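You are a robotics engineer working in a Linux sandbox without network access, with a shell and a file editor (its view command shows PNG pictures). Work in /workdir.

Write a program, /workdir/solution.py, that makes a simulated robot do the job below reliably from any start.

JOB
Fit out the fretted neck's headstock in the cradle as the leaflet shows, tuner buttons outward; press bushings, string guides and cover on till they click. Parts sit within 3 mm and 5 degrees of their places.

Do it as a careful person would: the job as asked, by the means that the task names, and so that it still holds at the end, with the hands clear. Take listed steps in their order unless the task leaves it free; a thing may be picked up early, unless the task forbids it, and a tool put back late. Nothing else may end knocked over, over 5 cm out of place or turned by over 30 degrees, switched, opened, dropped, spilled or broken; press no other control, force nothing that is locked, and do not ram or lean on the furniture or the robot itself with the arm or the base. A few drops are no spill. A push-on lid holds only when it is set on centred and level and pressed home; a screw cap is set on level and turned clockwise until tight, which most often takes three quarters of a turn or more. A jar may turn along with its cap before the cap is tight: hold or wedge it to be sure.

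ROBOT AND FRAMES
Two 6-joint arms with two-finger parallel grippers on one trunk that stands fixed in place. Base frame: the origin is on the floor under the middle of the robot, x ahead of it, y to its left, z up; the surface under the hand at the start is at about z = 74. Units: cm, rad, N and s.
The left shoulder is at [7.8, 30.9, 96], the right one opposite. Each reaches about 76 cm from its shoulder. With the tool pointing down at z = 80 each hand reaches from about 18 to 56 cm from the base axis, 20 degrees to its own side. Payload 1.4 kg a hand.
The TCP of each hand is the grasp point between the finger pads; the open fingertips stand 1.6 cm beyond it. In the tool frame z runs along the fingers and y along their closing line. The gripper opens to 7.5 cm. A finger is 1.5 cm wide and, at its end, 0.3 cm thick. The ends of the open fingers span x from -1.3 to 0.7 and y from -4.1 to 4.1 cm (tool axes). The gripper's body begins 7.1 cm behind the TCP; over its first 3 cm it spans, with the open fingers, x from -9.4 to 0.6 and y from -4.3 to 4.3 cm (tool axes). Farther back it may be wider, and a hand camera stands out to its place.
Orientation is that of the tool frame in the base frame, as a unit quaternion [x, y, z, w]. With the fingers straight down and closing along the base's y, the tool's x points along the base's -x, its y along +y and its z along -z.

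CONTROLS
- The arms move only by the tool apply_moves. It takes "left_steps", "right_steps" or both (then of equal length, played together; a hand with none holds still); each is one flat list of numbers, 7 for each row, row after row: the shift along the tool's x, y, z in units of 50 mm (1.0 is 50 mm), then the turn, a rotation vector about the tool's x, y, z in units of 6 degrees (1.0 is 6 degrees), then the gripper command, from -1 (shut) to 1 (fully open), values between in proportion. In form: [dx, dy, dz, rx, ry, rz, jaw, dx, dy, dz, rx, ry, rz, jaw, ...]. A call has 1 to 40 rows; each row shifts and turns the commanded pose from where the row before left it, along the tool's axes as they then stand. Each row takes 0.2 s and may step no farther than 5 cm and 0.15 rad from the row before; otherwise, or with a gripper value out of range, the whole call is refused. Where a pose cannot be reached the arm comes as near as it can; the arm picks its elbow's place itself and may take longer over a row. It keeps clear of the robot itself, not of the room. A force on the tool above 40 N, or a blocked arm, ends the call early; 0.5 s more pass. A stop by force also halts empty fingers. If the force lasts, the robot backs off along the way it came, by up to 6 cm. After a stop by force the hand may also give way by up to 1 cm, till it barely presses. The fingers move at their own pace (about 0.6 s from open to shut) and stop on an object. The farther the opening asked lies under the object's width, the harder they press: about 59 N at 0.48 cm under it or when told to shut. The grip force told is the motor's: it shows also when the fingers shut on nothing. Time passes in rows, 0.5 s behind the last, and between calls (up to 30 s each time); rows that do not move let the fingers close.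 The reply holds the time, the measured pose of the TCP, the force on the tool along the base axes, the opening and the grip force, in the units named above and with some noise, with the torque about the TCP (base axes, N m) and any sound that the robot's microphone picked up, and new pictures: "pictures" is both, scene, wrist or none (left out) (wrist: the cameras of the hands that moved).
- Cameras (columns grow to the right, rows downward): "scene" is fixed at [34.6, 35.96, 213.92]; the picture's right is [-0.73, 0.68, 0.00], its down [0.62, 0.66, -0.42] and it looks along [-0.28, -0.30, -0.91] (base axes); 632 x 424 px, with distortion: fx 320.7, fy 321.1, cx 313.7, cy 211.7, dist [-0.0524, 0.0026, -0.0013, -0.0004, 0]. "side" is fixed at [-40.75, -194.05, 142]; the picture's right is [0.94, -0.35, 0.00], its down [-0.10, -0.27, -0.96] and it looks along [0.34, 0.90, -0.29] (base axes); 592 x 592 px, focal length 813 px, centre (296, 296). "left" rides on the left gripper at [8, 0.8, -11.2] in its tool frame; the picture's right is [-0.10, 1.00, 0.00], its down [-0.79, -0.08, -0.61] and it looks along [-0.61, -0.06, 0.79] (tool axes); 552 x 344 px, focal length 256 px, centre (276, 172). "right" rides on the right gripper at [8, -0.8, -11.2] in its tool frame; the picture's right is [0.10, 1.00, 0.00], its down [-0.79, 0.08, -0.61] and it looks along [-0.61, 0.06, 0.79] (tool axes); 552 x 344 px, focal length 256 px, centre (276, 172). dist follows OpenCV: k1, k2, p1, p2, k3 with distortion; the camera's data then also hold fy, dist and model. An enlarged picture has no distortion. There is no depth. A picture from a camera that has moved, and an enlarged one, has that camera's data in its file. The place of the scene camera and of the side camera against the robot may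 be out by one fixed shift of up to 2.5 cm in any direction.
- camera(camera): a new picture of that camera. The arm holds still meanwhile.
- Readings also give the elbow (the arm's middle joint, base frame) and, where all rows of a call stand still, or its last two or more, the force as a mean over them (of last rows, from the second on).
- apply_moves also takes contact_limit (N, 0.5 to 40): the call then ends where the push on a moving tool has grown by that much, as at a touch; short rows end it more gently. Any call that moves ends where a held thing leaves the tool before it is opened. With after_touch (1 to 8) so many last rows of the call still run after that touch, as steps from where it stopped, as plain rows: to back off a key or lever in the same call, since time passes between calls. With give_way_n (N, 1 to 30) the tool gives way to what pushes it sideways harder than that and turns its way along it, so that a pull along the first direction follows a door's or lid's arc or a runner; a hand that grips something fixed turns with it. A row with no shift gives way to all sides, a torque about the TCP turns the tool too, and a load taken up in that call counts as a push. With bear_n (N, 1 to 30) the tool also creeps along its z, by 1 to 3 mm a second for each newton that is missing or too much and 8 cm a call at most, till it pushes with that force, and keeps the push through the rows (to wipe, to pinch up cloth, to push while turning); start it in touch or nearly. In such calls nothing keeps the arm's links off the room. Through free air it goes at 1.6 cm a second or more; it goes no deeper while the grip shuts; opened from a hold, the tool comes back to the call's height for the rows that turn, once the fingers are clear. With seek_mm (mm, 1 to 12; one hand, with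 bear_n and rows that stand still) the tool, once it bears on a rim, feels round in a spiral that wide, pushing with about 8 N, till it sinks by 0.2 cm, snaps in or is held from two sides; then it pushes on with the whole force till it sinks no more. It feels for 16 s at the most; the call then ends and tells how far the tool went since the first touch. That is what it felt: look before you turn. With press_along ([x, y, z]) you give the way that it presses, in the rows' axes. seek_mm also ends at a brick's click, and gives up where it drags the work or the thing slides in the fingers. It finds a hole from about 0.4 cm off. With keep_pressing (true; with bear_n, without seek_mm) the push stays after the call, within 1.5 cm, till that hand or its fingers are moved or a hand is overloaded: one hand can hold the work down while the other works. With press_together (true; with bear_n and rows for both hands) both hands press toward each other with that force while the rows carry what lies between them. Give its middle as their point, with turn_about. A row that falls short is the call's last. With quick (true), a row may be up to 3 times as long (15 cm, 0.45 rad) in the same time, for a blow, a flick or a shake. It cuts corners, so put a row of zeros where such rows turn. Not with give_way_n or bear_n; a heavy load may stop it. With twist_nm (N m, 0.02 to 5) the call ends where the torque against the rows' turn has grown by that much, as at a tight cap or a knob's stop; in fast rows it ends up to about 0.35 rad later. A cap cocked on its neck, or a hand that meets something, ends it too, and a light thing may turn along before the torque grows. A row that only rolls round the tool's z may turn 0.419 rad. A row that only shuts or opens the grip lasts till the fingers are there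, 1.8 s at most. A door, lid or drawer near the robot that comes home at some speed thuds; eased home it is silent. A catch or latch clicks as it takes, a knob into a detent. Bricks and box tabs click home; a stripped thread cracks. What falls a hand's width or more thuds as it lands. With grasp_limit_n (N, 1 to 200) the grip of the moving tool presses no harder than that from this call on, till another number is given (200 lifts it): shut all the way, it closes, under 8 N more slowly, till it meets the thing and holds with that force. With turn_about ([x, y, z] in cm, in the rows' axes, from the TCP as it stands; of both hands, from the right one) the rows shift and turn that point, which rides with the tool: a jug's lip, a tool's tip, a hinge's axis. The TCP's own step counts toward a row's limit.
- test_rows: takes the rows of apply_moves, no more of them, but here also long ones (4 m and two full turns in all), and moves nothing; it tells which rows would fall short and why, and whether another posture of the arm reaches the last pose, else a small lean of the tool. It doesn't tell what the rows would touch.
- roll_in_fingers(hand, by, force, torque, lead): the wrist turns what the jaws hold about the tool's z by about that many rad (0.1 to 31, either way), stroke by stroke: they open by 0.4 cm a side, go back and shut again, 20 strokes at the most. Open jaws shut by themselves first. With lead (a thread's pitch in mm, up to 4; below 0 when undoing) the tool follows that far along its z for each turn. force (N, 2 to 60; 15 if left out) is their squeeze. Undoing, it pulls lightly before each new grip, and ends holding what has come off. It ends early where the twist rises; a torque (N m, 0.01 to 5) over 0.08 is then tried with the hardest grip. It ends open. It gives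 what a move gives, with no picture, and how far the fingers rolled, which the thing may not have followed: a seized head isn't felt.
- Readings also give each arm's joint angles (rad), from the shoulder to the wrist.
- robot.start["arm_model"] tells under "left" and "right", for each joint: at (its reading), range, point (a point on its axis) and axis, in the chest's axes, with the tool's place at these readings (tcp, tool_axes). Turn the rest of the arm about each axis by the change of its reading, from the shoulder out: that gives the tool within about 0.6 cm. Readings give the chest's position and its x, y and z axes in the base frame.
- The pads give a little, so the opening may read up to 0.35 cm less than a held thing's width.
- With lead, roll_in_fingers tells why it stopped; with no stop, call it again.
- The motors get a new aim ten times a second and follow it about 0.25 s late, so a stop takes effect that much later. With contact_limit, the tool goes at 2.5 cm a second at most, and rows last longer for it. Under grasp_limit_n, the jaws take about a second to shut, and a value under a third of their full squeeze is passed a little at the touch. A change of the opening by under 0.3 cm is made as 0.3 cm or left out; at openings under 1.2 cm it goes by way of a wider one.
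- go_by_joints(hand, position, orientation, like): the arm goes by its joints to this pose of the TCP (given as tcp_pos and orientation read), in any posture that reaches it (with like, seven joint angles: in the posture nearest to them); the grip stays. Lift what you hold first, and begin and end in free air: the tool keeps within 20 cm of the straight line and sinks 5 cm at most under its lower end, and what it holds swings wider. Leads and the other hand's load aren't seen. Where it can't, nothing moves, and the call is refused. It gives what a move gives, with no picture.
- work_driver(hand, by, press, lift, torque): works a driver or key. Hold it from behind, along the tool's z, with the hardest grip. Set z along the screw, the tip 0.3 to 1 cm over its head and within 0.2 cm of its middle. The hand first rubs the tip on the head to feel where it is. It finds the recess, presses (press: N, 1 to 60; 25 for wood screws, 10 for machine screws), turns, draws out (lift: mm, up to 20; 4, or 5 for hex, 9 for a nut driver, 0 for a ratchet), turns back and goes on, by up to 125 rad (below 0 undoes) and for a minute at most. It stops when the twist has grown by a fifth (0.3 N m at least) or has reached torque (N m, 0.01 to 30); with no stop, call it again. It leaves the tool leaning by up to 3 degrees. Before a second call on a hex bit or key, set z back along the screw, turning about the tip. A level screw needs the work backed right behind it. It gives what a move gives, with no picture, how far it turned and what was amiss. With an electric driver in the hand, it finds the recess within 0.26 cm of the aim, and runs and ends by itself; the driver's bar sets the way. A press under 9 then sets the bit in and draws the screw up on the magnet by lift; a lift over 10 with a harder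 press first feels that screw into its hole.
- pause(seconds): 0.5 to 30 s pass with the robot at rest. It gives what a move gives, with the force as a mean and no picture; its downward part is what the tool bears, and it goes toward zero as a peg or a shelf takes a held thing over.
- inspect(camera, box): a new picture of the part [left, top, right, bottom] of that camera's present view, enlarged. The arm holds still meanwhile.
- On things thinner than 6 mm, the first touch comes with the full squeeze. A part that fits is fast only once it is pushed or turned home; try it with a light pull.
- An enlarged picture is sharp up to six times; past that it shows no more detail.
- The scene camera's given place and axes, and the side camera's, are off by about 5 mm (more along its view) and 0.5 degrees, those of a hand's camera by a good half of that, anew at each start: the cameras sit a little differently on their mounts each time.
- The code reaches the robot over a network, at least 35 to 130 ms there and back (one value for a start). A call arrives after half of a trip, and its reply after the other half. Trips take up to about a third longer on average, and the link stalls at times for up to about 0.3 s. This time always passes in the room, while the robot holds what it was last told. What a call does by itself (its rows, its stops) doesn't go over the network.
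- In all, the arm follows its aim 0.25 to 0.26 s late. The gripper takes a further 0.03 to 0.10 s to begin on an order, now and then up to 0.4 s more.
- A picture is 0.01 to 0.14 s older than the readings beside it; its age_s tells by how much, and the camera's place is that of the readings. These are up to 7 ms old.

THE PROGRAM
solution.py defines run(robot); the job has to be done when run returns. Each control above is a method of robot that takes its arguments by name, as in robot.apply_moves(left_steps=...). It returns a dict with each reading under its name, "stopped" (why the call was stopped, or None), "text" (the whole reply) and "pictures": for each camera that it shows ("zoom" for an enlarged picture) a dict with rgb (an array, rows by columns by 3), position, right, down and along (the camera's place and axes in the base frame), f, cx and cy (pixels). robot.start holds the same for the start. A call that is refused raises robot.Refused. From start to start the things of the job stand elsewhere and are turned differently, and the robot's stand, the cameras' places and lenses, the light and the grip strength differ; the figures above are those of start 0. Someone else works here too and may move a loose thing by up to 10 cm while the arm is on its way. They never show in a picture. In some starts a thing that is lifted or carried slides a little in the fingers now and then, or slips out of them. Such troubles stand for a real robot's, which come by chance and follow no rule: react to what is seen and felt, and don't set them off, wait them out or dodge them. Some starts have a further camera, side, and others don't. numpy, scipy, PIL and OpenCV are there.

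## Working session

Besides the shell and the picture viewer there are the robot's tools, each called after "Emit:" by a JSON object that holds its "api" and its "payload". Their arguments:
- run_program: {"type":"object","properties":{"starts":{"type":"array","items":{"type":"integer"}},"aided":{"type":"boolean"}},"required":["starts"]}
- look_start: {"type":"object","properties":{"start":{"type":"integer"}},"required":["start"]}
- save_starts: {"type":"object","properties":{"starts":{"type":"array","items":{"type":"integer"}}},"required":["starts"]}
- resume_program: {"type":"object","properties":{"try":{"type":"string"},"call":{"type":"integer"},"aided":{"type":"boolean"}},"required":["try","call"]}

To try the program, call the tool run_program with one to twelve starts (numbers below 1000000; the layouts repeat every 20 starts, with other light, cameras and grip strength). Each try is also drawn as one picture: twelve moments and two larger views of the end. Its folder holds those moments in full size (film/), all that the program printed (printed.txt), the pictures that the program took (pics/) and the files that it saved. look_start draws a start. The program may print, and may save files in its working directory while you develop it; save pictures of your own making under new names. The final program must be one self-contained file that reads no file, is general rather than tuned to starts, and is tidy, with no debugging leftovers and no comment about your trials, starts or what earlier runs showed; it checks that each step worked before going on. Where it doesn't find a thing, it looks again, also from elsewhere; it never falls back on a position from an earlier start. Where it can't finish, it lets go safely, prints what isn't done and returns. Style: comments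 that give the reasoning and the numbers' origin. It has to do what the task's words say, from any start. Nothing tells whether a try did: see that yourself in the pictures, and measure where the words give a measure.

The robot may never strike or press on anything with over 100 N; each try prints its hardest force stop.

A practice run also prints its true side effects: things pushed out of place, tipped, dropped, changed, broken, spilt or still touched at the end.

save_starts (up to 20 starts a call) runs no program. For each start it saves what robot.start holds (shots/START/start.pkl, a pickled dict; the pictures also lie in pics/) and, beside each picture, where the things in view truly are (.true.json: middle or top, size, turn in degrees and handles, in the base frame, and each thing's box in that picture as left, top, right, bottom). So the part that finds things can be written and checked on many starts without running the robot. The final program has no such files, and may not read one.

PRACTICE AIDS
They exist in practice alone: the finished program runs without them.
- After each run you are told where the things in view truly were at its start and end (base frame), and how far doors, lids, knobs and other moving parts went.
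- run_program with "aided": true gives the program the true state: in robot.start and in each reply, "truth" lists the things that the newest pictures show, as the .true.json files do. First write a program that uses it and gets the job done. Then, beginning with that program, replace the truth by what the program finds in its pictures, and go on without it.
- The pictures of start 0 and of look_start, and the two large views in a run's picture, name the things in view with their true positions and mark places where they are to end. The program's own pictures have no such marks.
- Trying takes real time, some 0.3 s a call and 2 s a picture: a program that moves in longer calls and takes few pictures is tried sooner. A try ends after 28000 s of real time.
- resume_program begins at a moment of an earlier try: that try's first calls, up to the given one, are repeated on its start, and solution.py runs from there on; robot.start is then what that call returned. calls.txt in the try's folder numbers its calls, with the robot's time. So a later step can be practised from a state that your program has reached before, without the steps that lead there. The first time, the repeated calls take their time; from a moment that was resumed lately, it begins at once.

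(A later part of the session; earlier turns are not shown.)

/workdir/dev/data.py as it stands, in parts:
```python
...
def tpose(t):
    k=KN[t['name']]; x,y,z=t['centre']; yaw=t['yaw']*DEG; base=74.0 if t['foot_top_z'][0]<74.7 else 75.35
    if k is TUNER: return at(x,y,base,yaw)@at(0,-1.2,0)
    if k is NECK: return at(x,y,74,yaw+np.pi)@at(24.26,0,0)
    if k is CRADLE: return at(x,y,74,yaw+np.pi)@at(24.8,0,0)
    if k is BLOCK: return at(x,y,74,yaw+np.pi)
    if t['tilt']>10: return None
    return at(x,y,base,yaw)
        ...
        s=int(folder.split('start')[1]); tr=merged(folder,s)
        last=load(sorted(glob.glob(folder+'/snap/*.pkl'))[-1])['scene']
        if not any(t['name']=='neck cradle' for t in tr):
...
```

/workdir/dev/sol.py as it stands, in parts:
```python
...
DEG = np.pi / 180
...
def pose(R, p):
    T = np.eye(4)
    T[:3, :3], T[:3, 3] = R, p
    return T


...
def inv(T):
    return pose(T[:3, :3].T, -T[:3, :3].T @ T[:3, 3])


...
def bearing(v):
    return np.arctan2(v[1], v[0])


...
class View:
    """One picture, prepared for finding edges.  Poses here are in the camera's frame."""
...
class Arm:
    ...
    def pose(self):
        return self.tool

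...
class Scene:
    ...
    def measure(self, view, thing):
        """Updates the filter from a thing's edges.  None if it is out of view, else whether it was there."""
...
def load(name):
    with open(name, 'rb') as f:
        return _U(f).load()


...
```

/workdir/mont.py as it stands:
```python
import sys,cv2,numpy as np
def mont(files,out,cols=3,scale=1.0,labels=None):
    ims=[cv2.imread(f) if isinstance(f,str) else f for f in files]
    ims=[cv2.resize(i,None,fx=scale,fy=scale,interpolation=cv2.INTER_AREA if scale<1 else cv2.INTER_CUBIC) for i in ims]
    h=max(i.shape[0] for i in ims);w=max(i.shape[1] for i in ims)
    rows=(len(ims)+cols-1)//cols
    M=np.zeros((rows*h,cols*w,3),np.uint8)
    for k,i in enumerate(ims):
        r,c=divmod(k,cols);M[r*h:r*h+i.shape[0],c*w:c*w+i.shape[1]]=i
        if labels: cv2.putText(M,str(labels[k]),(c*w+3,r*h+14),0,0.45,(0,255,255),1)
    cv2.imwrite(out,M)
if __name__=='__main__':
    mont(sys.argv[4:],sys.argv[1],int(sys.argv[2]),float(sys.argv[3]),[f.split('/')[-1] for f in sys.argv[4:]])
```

View /workdir/v/a.png

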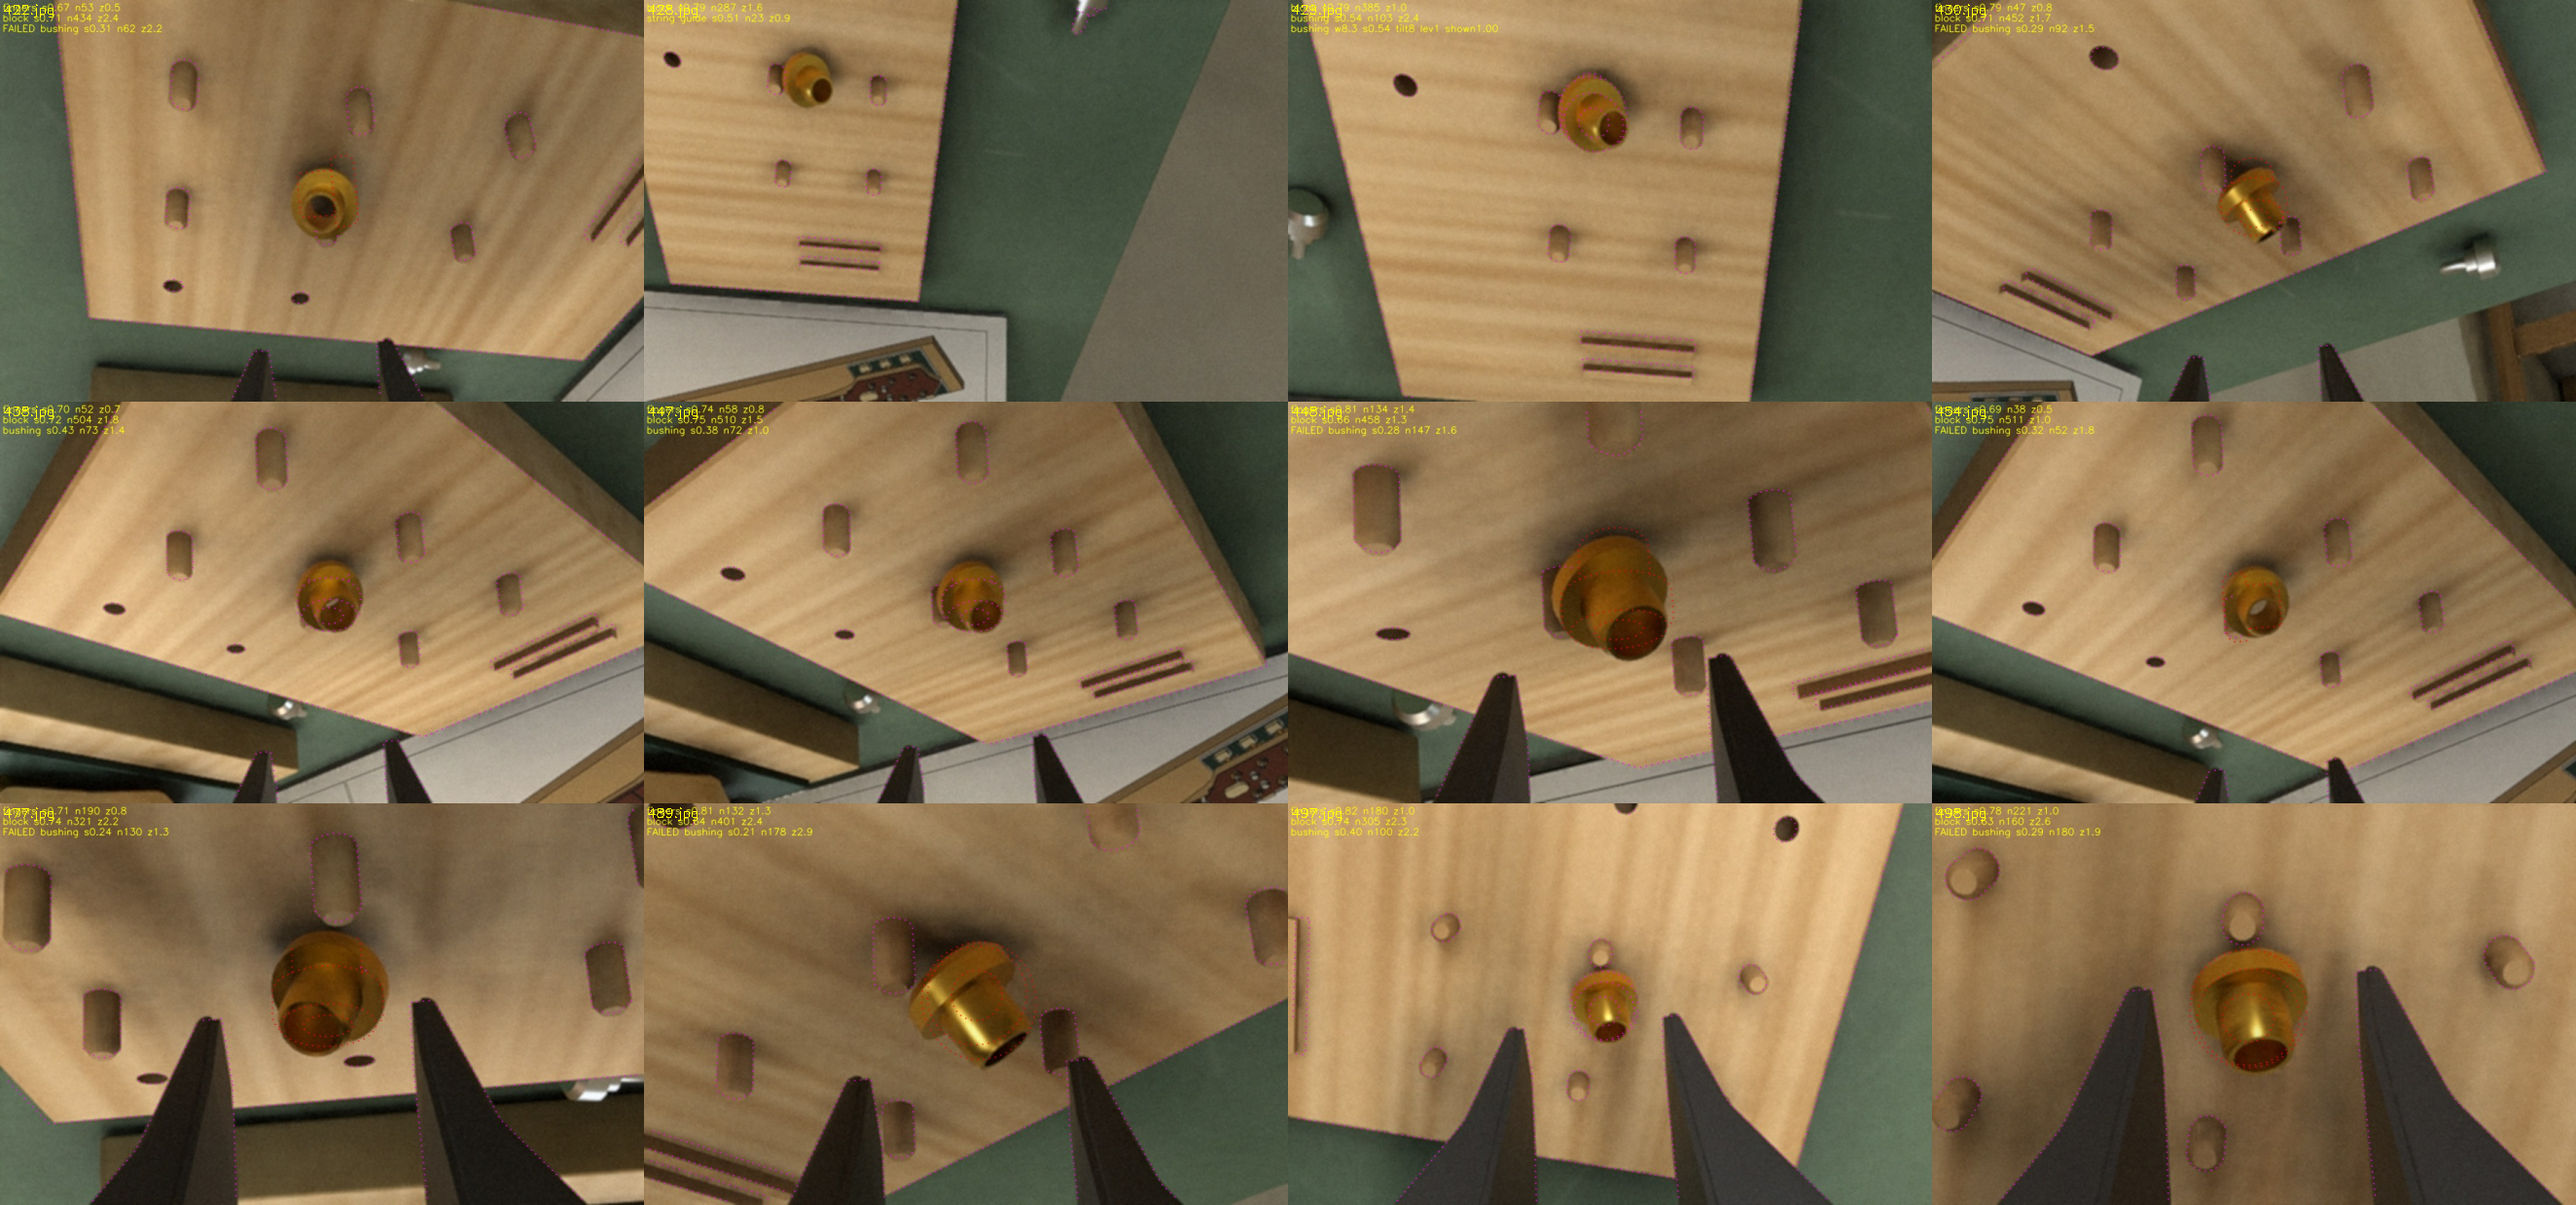

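```bash
cd /workdir/dev && cat > /tmp/t.py <<'E'
from data import *
import glob
for d in sorted(glob.glob('../runs/02[456]_start*')):
    fs=sorted(glob.glob(d+'/ck/*.pkl'))
    if not fs: continue
    st=int(d.split('start')[1])
    tr={}
    for j in glob.glob('/workdir/shots/%d/pics/*.true.json'%(st%20)):
        for t in json.load(open(j))['things']: tr[t['name']]=t
    out=[]
    for f in (fs[0],fs[min(5,len(fs)-1)]):
        try: J=load(f)
        except Exception as e: out.append('x'); continue
        s=J.scene
        N=tpose(tr['fretted neck'])
        out.append('yaw %.1f cr %s neck err %s %.1f rel %s'%(bearing(s.cradle.T[:,0])/DEG-90, s.cradle.T[:2,3].round(1), (s.neck.pose-N)[:2,3].round(1), (bearing(s.neck.pose[:,0])-bearing(N[:,0]))/DEG, (inv(s.cradle.T)@s.neck.pose)[:2,3].round(2)))
    print(d[8:],' | '.join(out))
E
python3 - < /tmp/t.py
```

```text
024_start100 yaw 0.1 cr [46.8 -3. ] neck err [-0.8  0.2] -0.2 rel [-8.62 14.57] | yaw 0.1 cr [46.7 -3.1] neck err [-0.9  0.2] -0.2 rel [-8.62 14.56]
024_start104 yaw 0.2 cr [58.7  2.3] neck err [1.1 0.4] -0.1 rel [-8.46 15.06] | yaw 0.0 cr [58.6  2. ] neck err [1.  0.2] -0.2 rel [-8.46 15.05]
024_start106 yaw -0.4 cr [47.6 -3.3] neck err [-0.4  0. ] 0.0 rel [-13.45  18.15] | yaw -0.5 cr [47.6 -3.3] neck err [-0.5  0. ] -0.0 rel [-13.45  18.14]
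024_start107 yaw 0.6 cr [42.  -7.7] neck err [-0.6  0.4] 0.6 rel [-9.94 13.26] | yaw 0.6 cr [41.9 -7.7] neck err [-0.7  0.4] 0.6 rel [-9.94 13.27]
024_start108 yaw 1.5 cr [46.9  2.7] neck err [-0.8  0.5] 2.1 rel [-7.47 15.22] | yaw 1.4 cr [46.8  2.5] neck err [-1.   0.3] 2.0 rel [-7.47 15.22]
024_start109 yaw 0.6 cr [47.   7.3] neck err [-0.6  0.4] 0.4 rel [-12.03  14.36] | yaw 0.5 cr [47.   7.1] neck err [-0.6  0.2] 0.3 rel [-12.03  14.35]
024_start110 yaw 0.9 cr [53.7  2.7] neck err [1.2 0.7] 0.5 rel [-7.03 16.52] | yaw 0.9 cr [53.8  2.7] neck err [1.3 0.7] 0.5 rel [-7.03 16.53]
024_start111 yaw 1.2 cr [42.   2.5] neck err [-0.8  0.3] 1.6 rel [-8.47 19.13] | yaw 1.1 cr [41.9  2.4] neck err [-0.9  0.3] 1.5 rel [-8.47 19.12]
024_start112 yaw 0.3 cr [52.6 -2.8] neck err [-0.2  0.3] 0.6 rel [-13.47  16.64] | yaw 0.2 cr [52.5 -2.9] neck err [-0.3  0.3] 0.5 rel [-13.47  16.63]
024_start114 yaw 0.0 cr [52.7 12.1] neck err [-0.3  0.3] 0.6 rel [-9.19 14.69] | yaw 0.1 cr [52.7 12.1] neck err [-0.3  0.4] 0.7 rel [-9.19 14.69]
024_start116 yaw -1.2 cr [58.   5.8] neck err [ 0.  -0.8] -1.2 rel [-8.78 12.8 ] | yaw -1.4 cr [57.9  5.5] neck err [-0.1 -1. ] -1.5 rel [-8.79 12.8 ]
024_start119 yaw -1.5 cr [57.2  0.7] neck err [-1.  -0.7] -0.9 rel [-13.89  13.89] | yaw -1.7 cr [57.   0.5] neck err [-1.3 -0.9] -1.2 rel [-13.89  13.89]
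025_start1001 yaw 1.3 cr [58.1  7.8] neck err [0.7 0.7] 0.9 rel [-7.53 13.54] | yaw 1.2 cr [58.1  7.8] neck err [0.6 0.7] 0.9 rel [-7.54 13.54]
025_start1002 yaw 0.1 cr [58.1  2.1] neck err [0.5 0.4] -0.0 rel [-9.78 19.12] | yaw 0.1 cr [58.1  2. ] neck err [0.5 0.2] -0.1 rel [-9.78 19.12]
025_start1003 yaw -0.1 cr [53.2 -3. ] neck err [0.4 0.3] -0.1 rel [-6.97 15.79] | yaw -0.2 cr [53.2 -3.1] neck err [0.4 0.3] -0.2 rel [-6.98 15.78]
025_start1005 yaw -1.0 cr [42.7  1.5] neck err [-0.3 -0. ] -0.6 rel [-8.67 17.52] | yaw -1.0 cr [42.7  1.4] neck err [-0.3 -0.1] -0.7 rel [-8.67 17.51]
025_start120 yaw 0.3 cr [46.9 -2.9] neck err [-0.7  0.3] -0.1 rel [-8.61 14.56] | yaw 0.2 cr [46.8 -3. ] neck err [-0.8  0.2] -0.1 rel [-8.62 14.55]
025_start126 yaw -0.2 cr [47.8 -3.1] neck err [-0.2  0.1] 0.2 rel [-13.44  18.16] | yaw -0.3 cr [47.7 -3.1] neck err [-0.3  0.1] 0.2 rel [-13.46  18.15]
025_start129 yaw 0.7 cr [47.   7.3] neck err [-0.5  0.3] 0.5 rel [-12.03  14.35] | yaw 0.6 cr [47.   7.2] neck err [-0.5  0.3] 0.4 rel [-12.04  14.33]
025_start130 yaw -1.0 cr [53.   1.6] neck err [0.6 0. ] -0.5 rel [-7.11 16.17] | yaw -0.1 cr [53.5  2. ] neck err [1.  0.1] -0.2 rel [-7.08 16.31]
025_start131 yaw 0.9 cr [41.8  2.4] neck err [-1.   0.3] 1.4 rel [-8.47 19.11] | yaw 0.8 cr [41.8  2.2] neck err [-1.   0.2] 1.3 rel [-8.47 19.1 ]
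025_start132 yaw 0.3 cr [52.5 -2.9] neck err [-0.3  0.3] 0.5 rel [-13.47  16.63] | yaw 0.2 cr [52.5 -3. ] neck err [-0.3  0.3] 0.4 rel [-13.48  16.62]
025_start134 yaw 0.1 cr [52.7 12.1] neck err [-0.3  0.3] 0.6 rel [-9.2  14.69] | yaw 0.0 cr [52.6 12.1] neck err [-0.4  0.3] 0.5 rel [-9.2  14.68]
025_start138 yaw 0.1 cr [53.2  1.8] neck err [0.5 0. ] -0.0 rel [-8.83 13.14] | yaw -0.1 cr [53.1  1.6] neck err [ 0.3 -0.1] -0.3 rel [-8.83 13.13]
026_start1001 yaw -2.7 cr [56.3  5.6] neck err [-0.9 -0.6] -1.6 rel [-7.59 12.79] | yaw -1.6 cr [56.8  5.5] neck err [-1.2 -0.9] -2.1 rel [-7.55 13.7 ]
026_start1002 yaw -0.1 cr [58.1  2. ] neck err [0.4 0.2] -0.2 rel [-9.82 19.1 ] | yaw -0.2 cr [58.1  1.9] neck err [0.4 0.1] -0.3 rel [-9.83 19.08]
026_start1003 yaw -0.1 cr [53.2 -2.9] neck err [0.4 0.4] -0.2 rel [-6.97 15.79] | yaw -0.2 cr [53.2 -3.1] neck err [0.4 0.2] -0.3 rel [-6.98 15.78]
026_start1004 yaw 0.2 cr [58.8  2.2] neck err [1.2 0.3] -0.1 rel [-8.48 15.07] | yaw 0.3 cr [58.8  2.2] neck err [1.2 0.3] -0.1 rel [-8.47 15.07]
026_start1008 yaw 1.5 cr [46.9  2.7] neck err [-0.9  0.5] 1.9 rel [-7.48 15.21] | yaw 1.5 cr [46.8  2.6] neck err [-0.9  0.4] 1.8 rel [-7.48 15.21]
026_start1009 yaw 0.5 cr [46.9  7.2] neck err [-0.7  0.3] 0.4 rel [-12.03  14.35] | yaw 0.6 cr [46.9  7.3] neck err [-0.6  0.4] 0.5 rel [-12.04  14.34]
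026_start134 yaw 0.1 cr [52.7 12.1] neck err [-0.3  0.3] 0.6 rel [-9.2  14.68] | yaw 0.1 cr [52.6 12. ] neck err [-0.3  0.3] 0.6 rel [-9.2  14.68]
026_start140 yaw 0.1 cr [46.8 -3. ] neck err [-0.8  0.2] -0.3 rel [-8.61 14.56] | yaw 0.1 cr [46.7 -3.1] neck err [-0.9  0.1] -0.2 rel [-8.61 14.54]
026_start146 yaw -0.2 cr [47.8 -3.2] neck err [-0.1  0.1] 0.3 rel [-13.45  18.16] | yaw -0.3 cr [47.8 -3.2] neck err [-0.3  0.1] 0.2 rel [-13.45  18.15]
026_start147 yaw 0.5 cr [41.9 -7.7] neck err [-0.7  0.4] 0.5 rel [-9.94 13.26] | yaw 0.6 cr [41.9 -7.7] neck err [-0.8  0.4] 0.6 rel [-9.94 13.27]
026_start152 yaw 0.4 cr [52.7 -2.9] neck err [-0.1  0.2] 0.6 rel [-13.48  16.65] | yaw 0.1 cr [52.6 -3.1] neck err [-0.3  0.1] 0.3 rel [-13.49  16.64]
026_start154 yaw 0.3 cr [52.8 12.4] neck err [-0.2  0.5] 0.8 rel [-9.21 14.7 ] | yaw 0.1 cr [52.7 12.2] neck err [-0.2  0.4] 0.7 rel [-9.21 14.69]
```

```bash
cd /workdir && python3 mont.py v/a.png 4 0.55 runs/026_start1001/ov/0{05,06,07,08,09,10,11,12,13,14,15,16,17,18,19,20}.jpg
```

```text
(no output)
```

View /workdir/v/a.png

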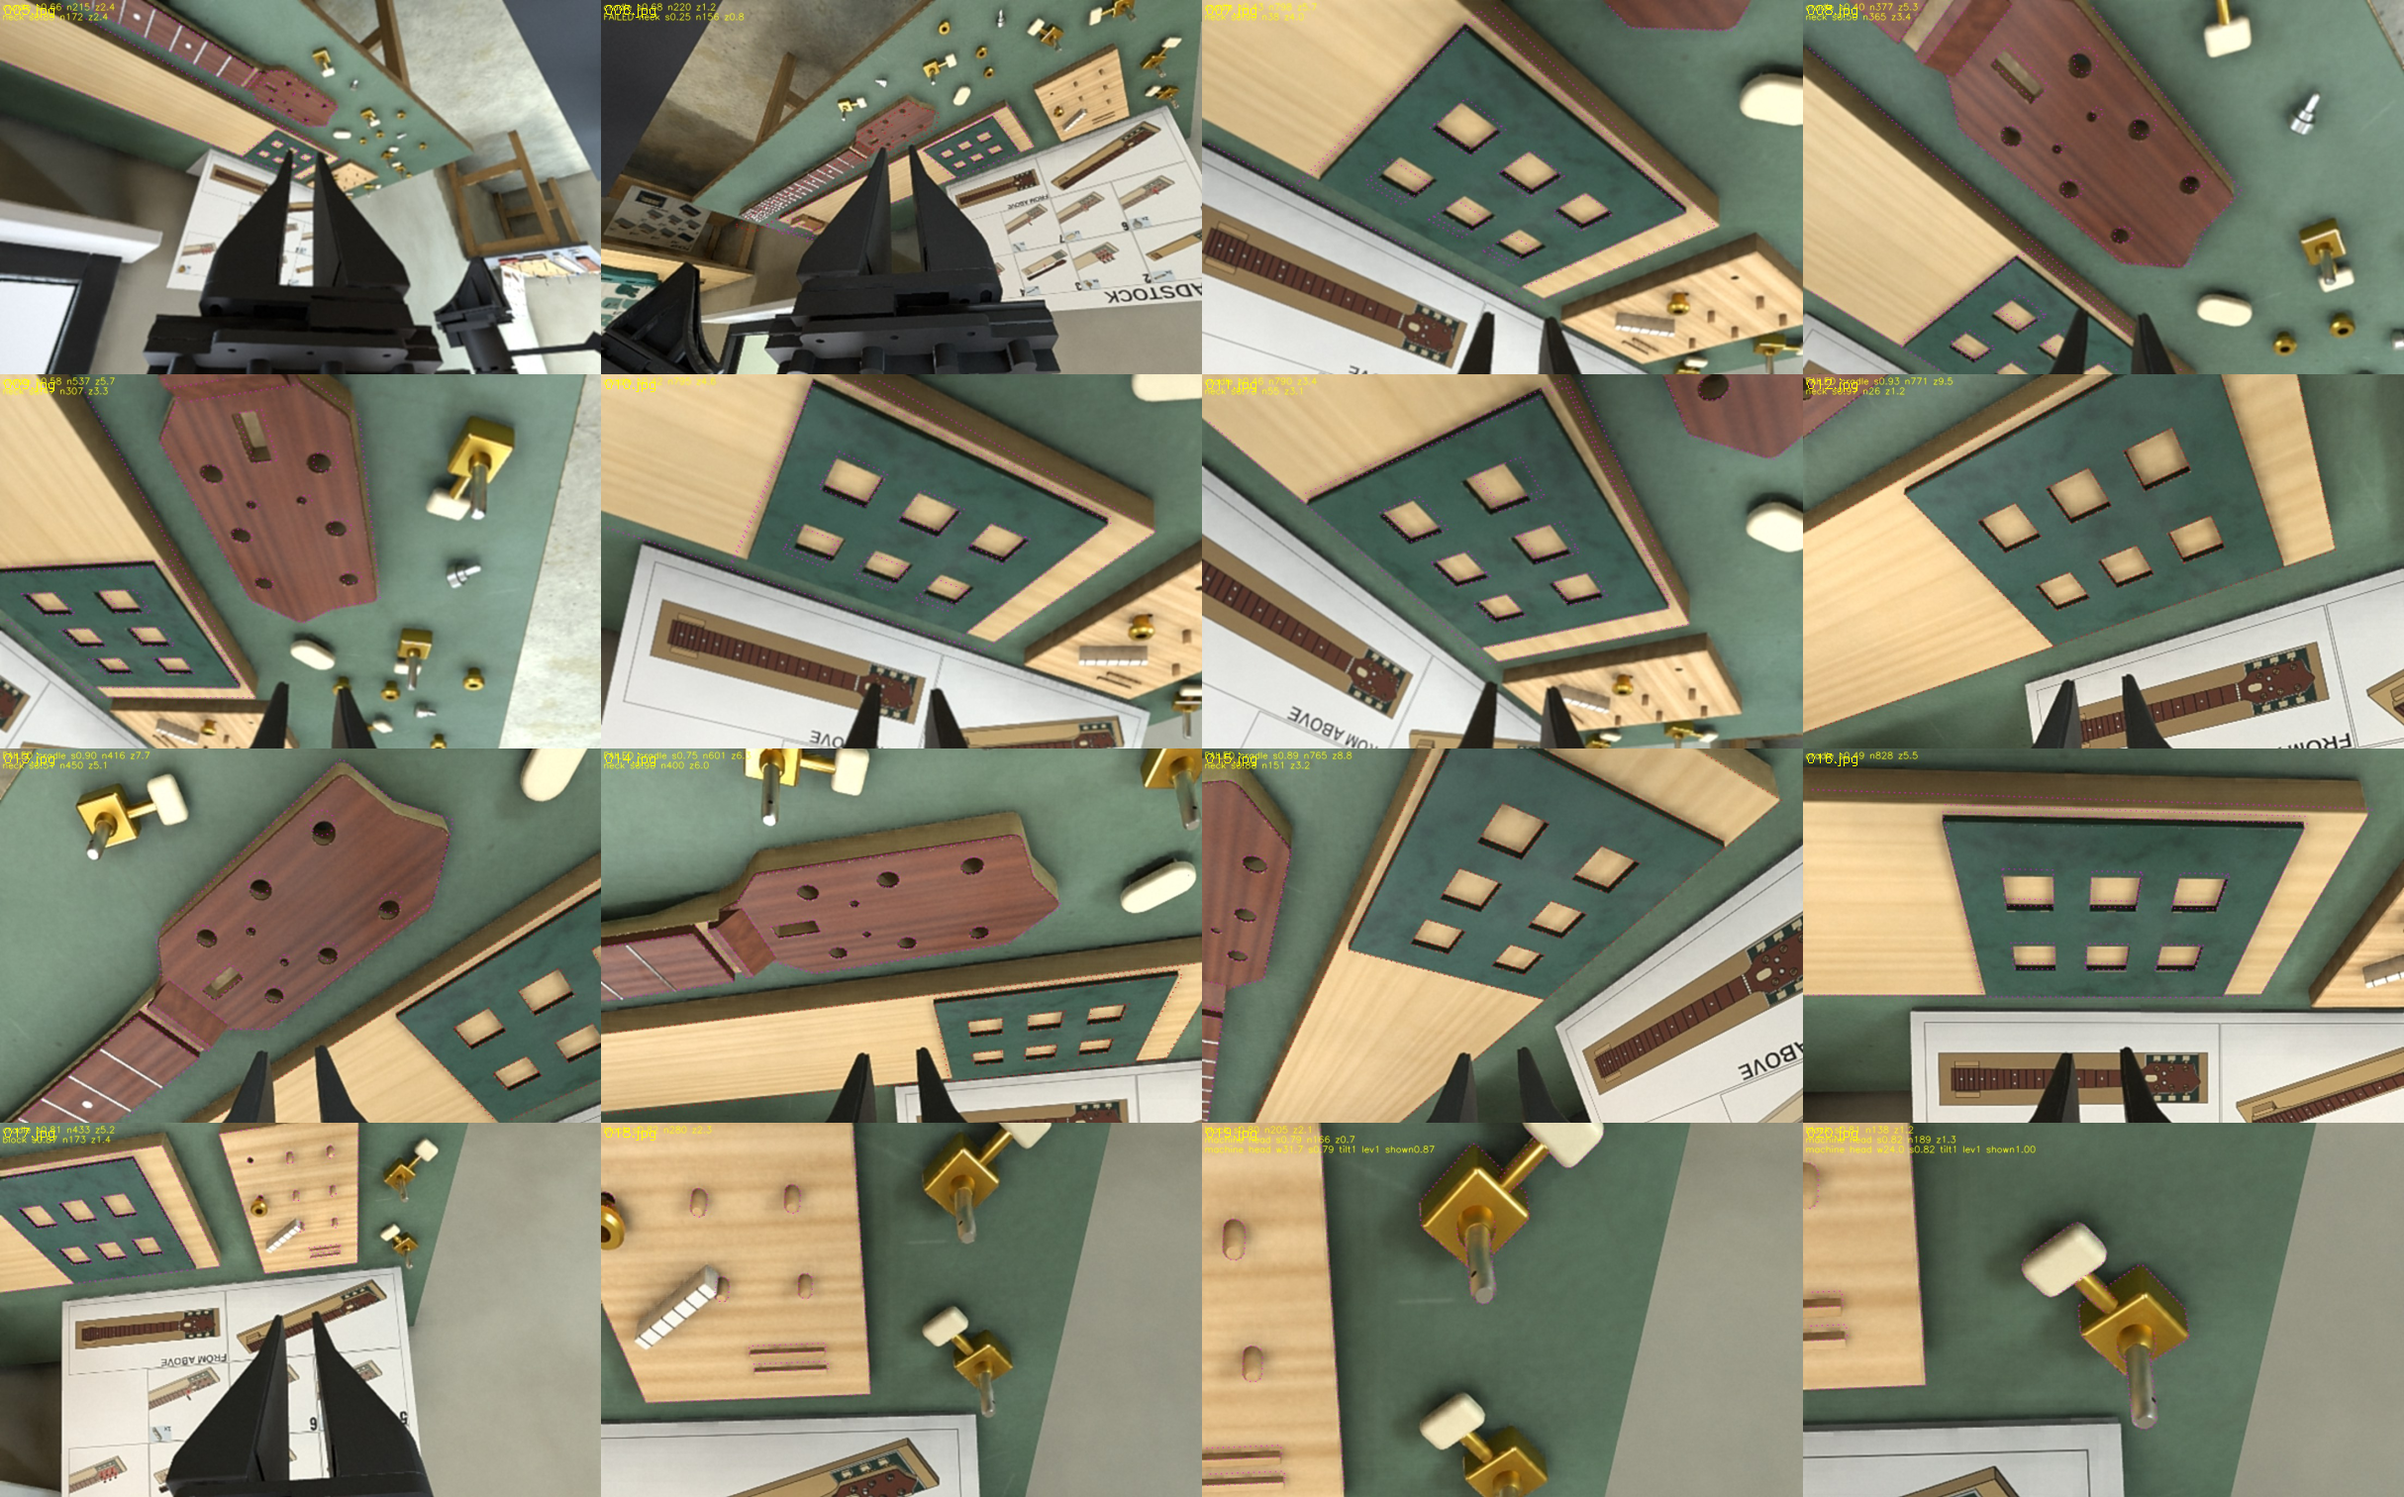

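```bash
cd /workdir && sed -n '/^class Fit/,$p' src/3_vision.py; cat dev/hooks.py | sed -n 1,200p
```

```text
class Fit:
    """A shape brought onto a picture's edges, from an expected pose with a covariance of its twist."""

    def __init__(self, view, shape, expected, covariance, screens=()):
        self.view, self.shape, self.screens = view, shape, screens
        self.expected, self.covariance = expected, covariance
        self.T, self.support, self.core, self.count, self.surprise = expected, 0.0, 0.0, 0, 0.0
        points, normals = view.edges(shape, expected, screens)
        if len(points) < 12:
            return
        self.slack = self.model_error(points)
        self.covariance = covariance + self.slack
        J = view.motion(expected, points)[1]
        spread = np.sqrt(np.einsum('nij,jk,nik->n', J, self.covariance, J).mean())
        reaches = [2.5, 2, 1.5, 1.2, 1.2]
        if spread > 2.5:
            cell = int(np.clip(spread / 7, 2, 6))
            self.T = self.sweep(points, normals, J, spread, cell)
            reaches = [2 * cell, 1.5 * cell, 1.5 * cell, cell + 1, 3] + reaches
        self.settle(reaches)

    def model_error(self, points):
        """Covariance for what no number of edge points averages out: shading, blur, size errors.

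        A third of a pixel plus 0.1 mm sideways; turn and distance follow from that over the extent."""
        middle = points.mean(0)
        extent = max(np.sqrt(((points - middle) ** 2).sum(1).mean()), 0.3)
        eye = inv(self.expected)[:3, 3]
        distance = norm(middle - eye)
        blur = 0.01 + 0.3 * distance / self.view.f
        A = adjoint(pose(swing(UP, middle - eye), middle))
        self.ray = A[:, 2]
        sigma = np.array([0.7, 0.7, distance / extent, 1.5 / extent, 1.5 / extent, 1 / extent]) * blur
        return (A * sigma ** 2) @ A.T

    def sweep(self, points, normals, J, spread, cell):
        """Best shift of the whole outline, tried for the likeliest changes of its form."""
        values, vectors = np.linalg.eigh(self.covariance)
        root = vectors * np.sqrt(np.maximum(values, 0))
        mean = J.mean(0) @ root
        _, sizes, modes = np.linalg.svd(((J @ root) - mean).reshape(-1, 6) / np.sqrt(len(J)), full_matrices=False)
        grids = [np.linspace(-2.2, 2.2, 2 * n + 1) if n else [0.0]
                 for n in np.minimum((1.2 * sizes[:3] / cell).astype(int), [4, 2, 1])]
        cells = int(min(3 * spread, 100) / cell) + 1
        shifts = np.stack(np.meshgrid(*[np.arange(-cells, cells + 1) * cell] * 2), -1)
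        stiffness = np.linalg.inv(mean @ mean.T + cell ** 2 * np.eye(2))
        odds = np.einsum('...i,ij,...j', shifts, stiffness, shifts)
        best = (-np.inf, None)
        for amounts in np.stack(np.meshgrid(*grids), -1).reshape(-1, 3):
            moved = (J @ root - mean) @ (amounts @ modes[:3])
            pixels = self.view.project(apply(self.expected, points)) + moved
            score = self.view.votes(self.view.edge_maps(cell), normals, pixels, cells, cell) / len(points)
            score -= 0.004 * (odds + amounts @ amounts)
            if score.max() > best[0]:
                best = (score.max(), moved + shifts.reshape(-1, 2)[score.argmax()])
        goal, T = self.view.project(apply(self.expected, points)) + best[1], self.expected
        for _ in range(3):
            pixels, J = self.view.motion(T, points)
            J = J.reshape(-1, 6)
            T = self.step(T, J.T @ J * 0.1, J.T @ (goal - pixels).ravel() * 0.1)
        return T

    def step(self, T, information, pull):
        x = untwist(inv(self.expected) @ T)
        gain = np.linalg.solve(np.eye(6) + self.covariance @ information, self.covariance)
        return self.expected @ twist(gain @ (pull + information @ x))

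    def settle(self, reaches):
        for i, reach in enumerate(reaches):
            if i in (0, len(reaches) - 4):
                points, normals = self.view.edges(self.shape, self.T, self.screens)
                if len(points) < 12:
                    return
            pixels, J = self.view.motion(self.T, points)
            offset, clear = self.view.search(pixels, normals, reach)
            J = np.einsum('ni,nij->nj', normals, J)
            weight = clear / (1 + (offset / (0.7 * reach)) ** 2) ** 2
            self.information, self.pull = J.T @ (J * weight[:, None]), J.T @ (weight * offset)
            if i < len(reaches) - 1:
                self.T = self.step(self.T, self.information, self.pull)
        self.pixels, self.match = np.clip(pixels, 0, self.view.size - 1), clear * np.exp(-0.5 * (offset / 1.1) ** 2)
        self.count, self.support = len(points), self.match.mean()
        # Long straight edges match anywhere along them: only the edges round a large thing's origin prove it.
        near = norm(points[:, :2], axis=1) < 6
        self.core = self.match[near].sum() / max(near.sum(), 30)
        x = untwist(inv(self.expected) @ self.T)
        self.surprise = np.sqrt(x @ np.linalg.solve(self.covariance, x))



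# ======================================================================= development hooks
import os, pickle, time, io, sys
SHARED = {k: v for k, v in list(globals().items()) if isinstance(v, (Shape, Kind))}
SHARED.update({k + '.shape': v.shape for k, v in list(SHARED.items()) if isinstance(v, Kind)})
DEV = dict(calls=0, pics=0, truth={}, t0=time.process_time(), view=None, img=None, robot=None)


class _P(pickle.Pickler):
    def persistent_id(self, o):
        if isinstance(o, (Shape, Kind)):
            for k, v in SHARED.items():
                if v is o:
                    return k
        if type(o).__name__ in ('Recorder', 'FakeRobot'):
            return 'robot'
        if isinstance(o, type) and o.__module__ == __name__:
            return 'class:' + o.__name__
        if isinstance(o, View):
            return 'none'


class _U(pickle.Unpickler):
    def persistent_load(self, k):
        if k == 'none':
            return None
        if k.startswith('class:'):
            return globals()[k[6:]]
        return DEV['robot'] if k == 'robot' else SHARED[k]


def dump(o, name):
    with open(name, 'wb') as f:
        _P(f).dump(o)


def load(name):
    with open(name, 'rb') as f:
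        return _U(f).load()


def log(*a):
    print('[c%d p%d cpu%.0f]' % (DEV['calls'], DEV['pics'], time.process_time() - DEV['t0']), *a, flush=True, file=DEV.get('file') or sys.stdout)


class Recorder:
    def __init__(self, robot):
        self._r, self.start, self.Refused = robot, robot.start, robot.Refused
        DEV['robot'] = self
        os.makedirs('snap', exist_ok=True)
        os.makedirs('ov', exist_ok=True)
        self._f = open('replies.pkl', 'wb')
        DEV['file'] = open('log.txt', 'w')
        np.set_printoptions(precision=3, suppress=True, linewidth=170)

    def __getattr__(self, name):
        def call(**kw):
            r = getattr(self._r, name)(**kw)
            DEV['calls'] += 1
            DEV['reply'] = r
            pickle.dump((DEV['calls'], name, kw, {k: v for k, v in r.items() if k != 'pictures'}), self._f)
            self._f.flush()
            if r.get('stopped'):
                log('STOPPED', r['stopped'])
            if name != 'test_rows':
                odd = [l for l in r['text'].split('\n') if not l.startswith(('left_', 'right_', 'chest', 'time_s')) and 'joints allow' not in l and 'of its own' not in l and l.strip()]
                if odd:
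                    log('TEXT', ' / '.join(odd)[:300])
            return r
        return call


def draw(img, view, shape, T, screens=(), colour=(255, 0, 255), step=3.0):
    P, N = view.edges(shape, T, screens, step)
    k = img.shape[1] / view.size[0]
    for u in (view.project(apply(T, P)) + 0.5) * k - 0.5:
        cv2.circle(img, tuple(int(round(c * 16)) for c in u), 8, colour, -1, cv2.LINE_AA, 4)


def canvas(view, k=2):
    return cv2.resize(np.clip(view.rgb, 0, 255).astype(np.uint8), None, fx=k, fy=k, interpolation=cv2.INTER_CUBIC)


def flush_overlay():
    if DEV['img'] is not None and os.path.isdir('ov'):
        cv2.imwrite('ov/%03d.jpg' % DEV['pics'], DEV['img'][..., ::-1], [1, 88])
    DEV['img'] = None


_picture, _accept = Scene.picture, Scene.accept


def picture_hook(self, arm, *a, **k):
    flush_overlay()
    view = _picture(self, arm, *a, **k)
    DEV['pics'] += 1
    r = DEV.get('reply', {})
    if 'pictures' in r and os.path.isdir('snap'):
        pic = list(r['pictures'].values())[0]
        dump(dict(scene=self, arm=arm, picture=pic, truth=r.get('truth'), call=DEV['calls']), 'snap/%03d.pkl' % DEV['pics'])
    DEV['view'], DEV['img'], DEV['line'] = view, canvas(view), 0
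    return view


def note(view, text):
    if view is DEV['view'] and DEV['img'] is not None:
        DEV['line'] += 1
        cv2.putText(DEV['img'], text, (4, 18 * DEV['line']), 0, 0.55, (255, 255, 0), 1, cv2.LINE_AA)


def accept_hook(self, view, thing, fit):
    if view is DEV['view'] and DEV['img'] is not None:
        draw(DEV['img'], view, fit.shape, fit.T, fit.screens, step=5)
        name = thing.kind.name if hasattr(thing, 'kind') else 'fingers'
        note(view, '%s s%.2f n%d z%.1f' % (name, fit.support, fit.count, fit.surprise))
    return _accept(self, view, thing, fit)


Scene.picture, Scene.accept = picture_hook, accept_hook


_take_in, _identify = Survey.take_in, Evidence.identify


def identify_hook(self, point, *a):
    r = _identify(self, point, *a)
    DEV['found'] = r
    return r


def take_in_hook(self, view, point):
    part = _take_in(self, view, point)
    r = DEV['found']
    text = 'nothing' if not r else '%s w%.1f s%.2f tilt%.0f lev%d shown%.2f' % (r[1].name, r[0], r[3].support, np.arccos((view.arm.camera @ r[3].T)[2, 2]) / DEG, r[4], self.scene.shown(view, r[1].shape, r[2], part))
    log('take_in', point.round(1), 'TAKEN' if part else 'refused', text)
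    note(view, text)
    if r and not part and DEV['img'] is not None:
        draw(DEV['img'], view, r[3].shape, r[3].T, r[3].screens, (255, 0, 0), 5)
    return part


Survey.take_in, Evidence.identify = take_in_hook, identify_hook


def report(S):
    for t in S.things:
        log(t.kind.name, t.pose[:3, 3], 'yaw %.1f tilt %.1f' % (bearing(t.pose[:, 0]) / DEG, np.arccos(min(t.pose[2, 2], 1)) / DEG), 'sd', np.sqrt(np.diag(S.belief.P)[t.slot]) * [1, 1, 1, 57, 57, 57])
    for a in S.arms:
        log(a.side, 'zero', a.errors[a.ZERO] / DEG, 'mount', a.errors[a.MOUNT] * [1, 1, 1, 57, 57, 57])
```

```bash
cd /workdir/dev && cat > /tmp/t.py <<'E'
from data import *
import glob
for d in sorted(glob.glob('../runs/02[456]_start*')):
    out=[]
    for f in sorted(glob.glob(d+'/snap/*.pkl'))[5:17]:
        try: D=load(f)
        except Exception as e: print(e); break
        S=D['scene']; v=View(D['picture']); v.arm=D['arm']
        o=[]
        for t in (S.cradle,S.neck):
            if t:
                fit=S.fit(v,t)
                o.append('%2d/%d'%(fit.support*100,min(fit.surprise,9)) if fit.count>=20 else '    ')
                S.measure(v,t)
        out.append(' '.join(o))
    print(d[8:].replace('start','').ljust(9),'|'.join(out),flush=True)
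E
time python3 - < /tmp/t.py
```

```text
024_100   82/1|78/0     |87/1 89/1|83/0 85/0|83/1     |87/1     |82/2 95/0|87/1 84/1|88/1 85/2|84/1 95/1|87/0     |79/1     
024_104   80/2 87/0|83/1     |79/1 84/1|81/0 82/0|84/0     |83/0     |90/0 95/0|92/1 87/1|91/1 91/1|90/0 93/0|88/0     |81/1     
024_106   76/1|85/0     |98/1 88/1|88/1 86/0|87/0     |91/1     |79/2     |98/0 82/2|92/1 80/1|80/1     |85/1     |78/2     
024_107   83/1|87/0     |85/1 94/0|90/1 90/1|87/1     |90/2     |84/1 92/0|95/2 86/1|91/1 90/1|86/1 87/0|90/1     |82/2     
024_108   64/1 78/1|80/1     |87/1 92/1|88/1 84/1|85/1     |89/1     |87/3     |89/2 89/2|88/2 86/2|86/1 94/1|90/0     |80/1     
024_109   80/2 73/1|82/0     |86/1 94/1|87/0 87/0|88/1     |90/1     |87/0     |92/2 83/1|90/0 85/1|85/0     |90/0     |79/1     
024_110   66/2 23/0|36/3     |41/3 91/5|61/3 79/6|43/6     |43/1     ||||||84/1
024_111   87/2|83/0     |96/1 93/1|91/1 91/1|88/0     |88/1     |88/1     |98/1 93/1|97/1 93/1|92/1     |90/0     |85/1     
024_112   85/0|82/0     |79/1 90/0|83/0 86/1|85/0     |88/1     |84/1     |96/2 81/1|92/1 90/1|88/1     |88/1     |84/2     
024_114   83/1 81/0|85/1     |77/1 88/1|84/1 83/0|83/0     |82/1     |89/1     |91/1 88/1|90/1 83/1|85/0 87/0|87/0     |81/0     
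024_116   85/1|86/0     |82/1 93/1|87/0 90/0|90/0     |85/0 89/0|92/2 95/0|92/1 91/1|90/1 92/0|88/1 90/0|87/0     |80/1     
024_119   72/0|82/1     |88/1 86/1|84/0 87/1|87/1     |86/0     |83/2     |95/1 80/1|86/0 81/1|83/0     |83/0     |74/1     
025_1001  83/0|66/1     |81/1 91/1|85/0 82/0|87/1     |86/0 92/0|92/2     |92/1 89/0|88/1 91/1|89/0 90/1|91/0     |79/2     
025_1002  63/1 49/2|84/0     |95/0 91/1|83/0 85/0|87/0     |86/0     |89/3     |92/2 84/2|92/2 82/2|89/1     |85/0     |85/1     
025_1003  80/1 71/1|85/0     |85/0 89/1|87/1 83/0|86/1     |84/1     |80/1     |85/1 81/1|83/1 81/1|86/2 86/1|84/0     |82/2     
025_1005  87/1|81/1     |88/2 92/0|90/1 90/0|88/1     |89/1     |84/1     |94/0 86/1|94/2 84/1|86/1     |88/0     |81/2     
025_120   82/1|82/0     |84/0 92/1|88/0 86/0|86/0     |90/1     |82/2 96/0|88/1 79/1|87/1 84/1|84/1 94/1|85/1     |79/2     
025_126   88/1|79/0     |98/1 89/1|68/0 88/1|84/1     |87/1     |86/1     |98/0 85/2|96/1 83/1|86/2     |89/0     |81/1     
025_129   84/2 77/1|80/1     |82/1 85/0|83/0 86/0|87/0     |91/1     |86/1     |92/2 84/1|92/1 88/1|85/0     |89/0     |80/1     
025_130   64/2 15/1|43/2     |80/6 92/4|63/3 90/7|48/5     |64/5 90/4|88/6     |86/4 90/8|86/3 91/6|90/5     |89/2     |81/4     
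025_131   87/2|82/1     |94/1 93/1|91/1 92/0|87/1     |88/1     |89/0     |97/2 93/0|96/1 93/1|89/0     |91/0     |81/1     
025_132   89/0|83/0     |88/1 89/0|85/0 87/0|84/0     |87/1     |89/1     |98/2 92/1|94/1 92/1|91/0     |88/0     |90/1     
025_134   80/1 78/0|82/1     |74/1 81/1|81/1 81/0|80/0     |81/1     |86/1     |84/0 84/1|84/1 86/1|84/0 94/1|87/0     |79/1     
025_138   81/1 88/0|82/1     |84/1 91/1|79/0 89/0|86/0     |79/0     |89/1 96/0|93/0 90/1|89/1 90/1|90/1 89/0|90/0     |82/1     
026_1001  68/1 24/0|43/5 89/3|40/5 50/3|57/5 47/3|41/4     |46/3 73/3|92/9 97/1|89/7 51/5|75/6 90/5|89/8 87/3|48/5     |80/5     
026_1002  61/0 52/1|84/0     |90/1 90/1|83/0 84/0|86/0     |85/0     |88/2     |93/2 85/2|92/2 82/2|90/1     |85/1     |86/2     
026_1003  79/1 70/1|86/0     |83/0 88/1|88/0 83/0|86/0     |84/1     |80/1     |85/1 81/1|84/1 81/1|86/1 87/1|84/1     |81/2     
026_1004  68/2 76/1|83/1     |85/1 91/1|84/0 88/1|87/1     |86/0     |85/1 89/0|87/1 86/2|85/1 88/1|87/0 93/0|83/0     |73/1     
026_1008  62/2 50/1|82/1     |97/1 92/1|87/1 89/0|85/0     |87/1 89/0|91/5     |95/3 95/2|93/2 92/2|91/1 92/0|90/0     |90/2     
026_1009  80/2 66/0|79/1     |79/1 87/0|83/0 80/1|85/0     |90/2     |83/0     |92/2 81/1|89/0 82/1|82/0     |86/1     |79/1     
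026_134   80/1 78/0|82/1     |73/1 81/1|81/0 80/0|81/0     |81/1     |87/1     |85/0 84/0|84/1 86/1|84/0 93/1|88/0     |79/1     
026_140   84/1|81/0     |88/1 90/1|85/1 87/0|85/1     |91/1     |88/2 96/1|95/1 86/1|92/1 84/1|86/1 95/0|90/0     |84/1     
026_146   86/1|81/0     |96/1 87/1|80/1 90/1|85/1     |89/1     |85/1     |98/1 82/2|95/1 87/1|87/2     |90/0     |81/2     
026_147   81/1|80/0     |80/1 90/1|78/1 89/1|85/1     |86/2     |77/2 92/1|91/1 81/1|89/1 81/1|82/2 85/1|84/0 95/0|83/2     
026_152   71/1|86/0     |97/1 92/1|86/1 89/1|85/0     |88/1     |85/2     |95/1 87/2|87/1 86/1|87/1     |83/0     |78/2     
026_154   84/1 86/1|88/1     |82/1 92/2|88/1 90/1|86/1     |84/1     |92/1     |95/1 93/1|89/1 92/0|90/1 96/0|90/0     |82/1     
real	0m25.990s
user	0m30.694s
sys	0m0.179s
```

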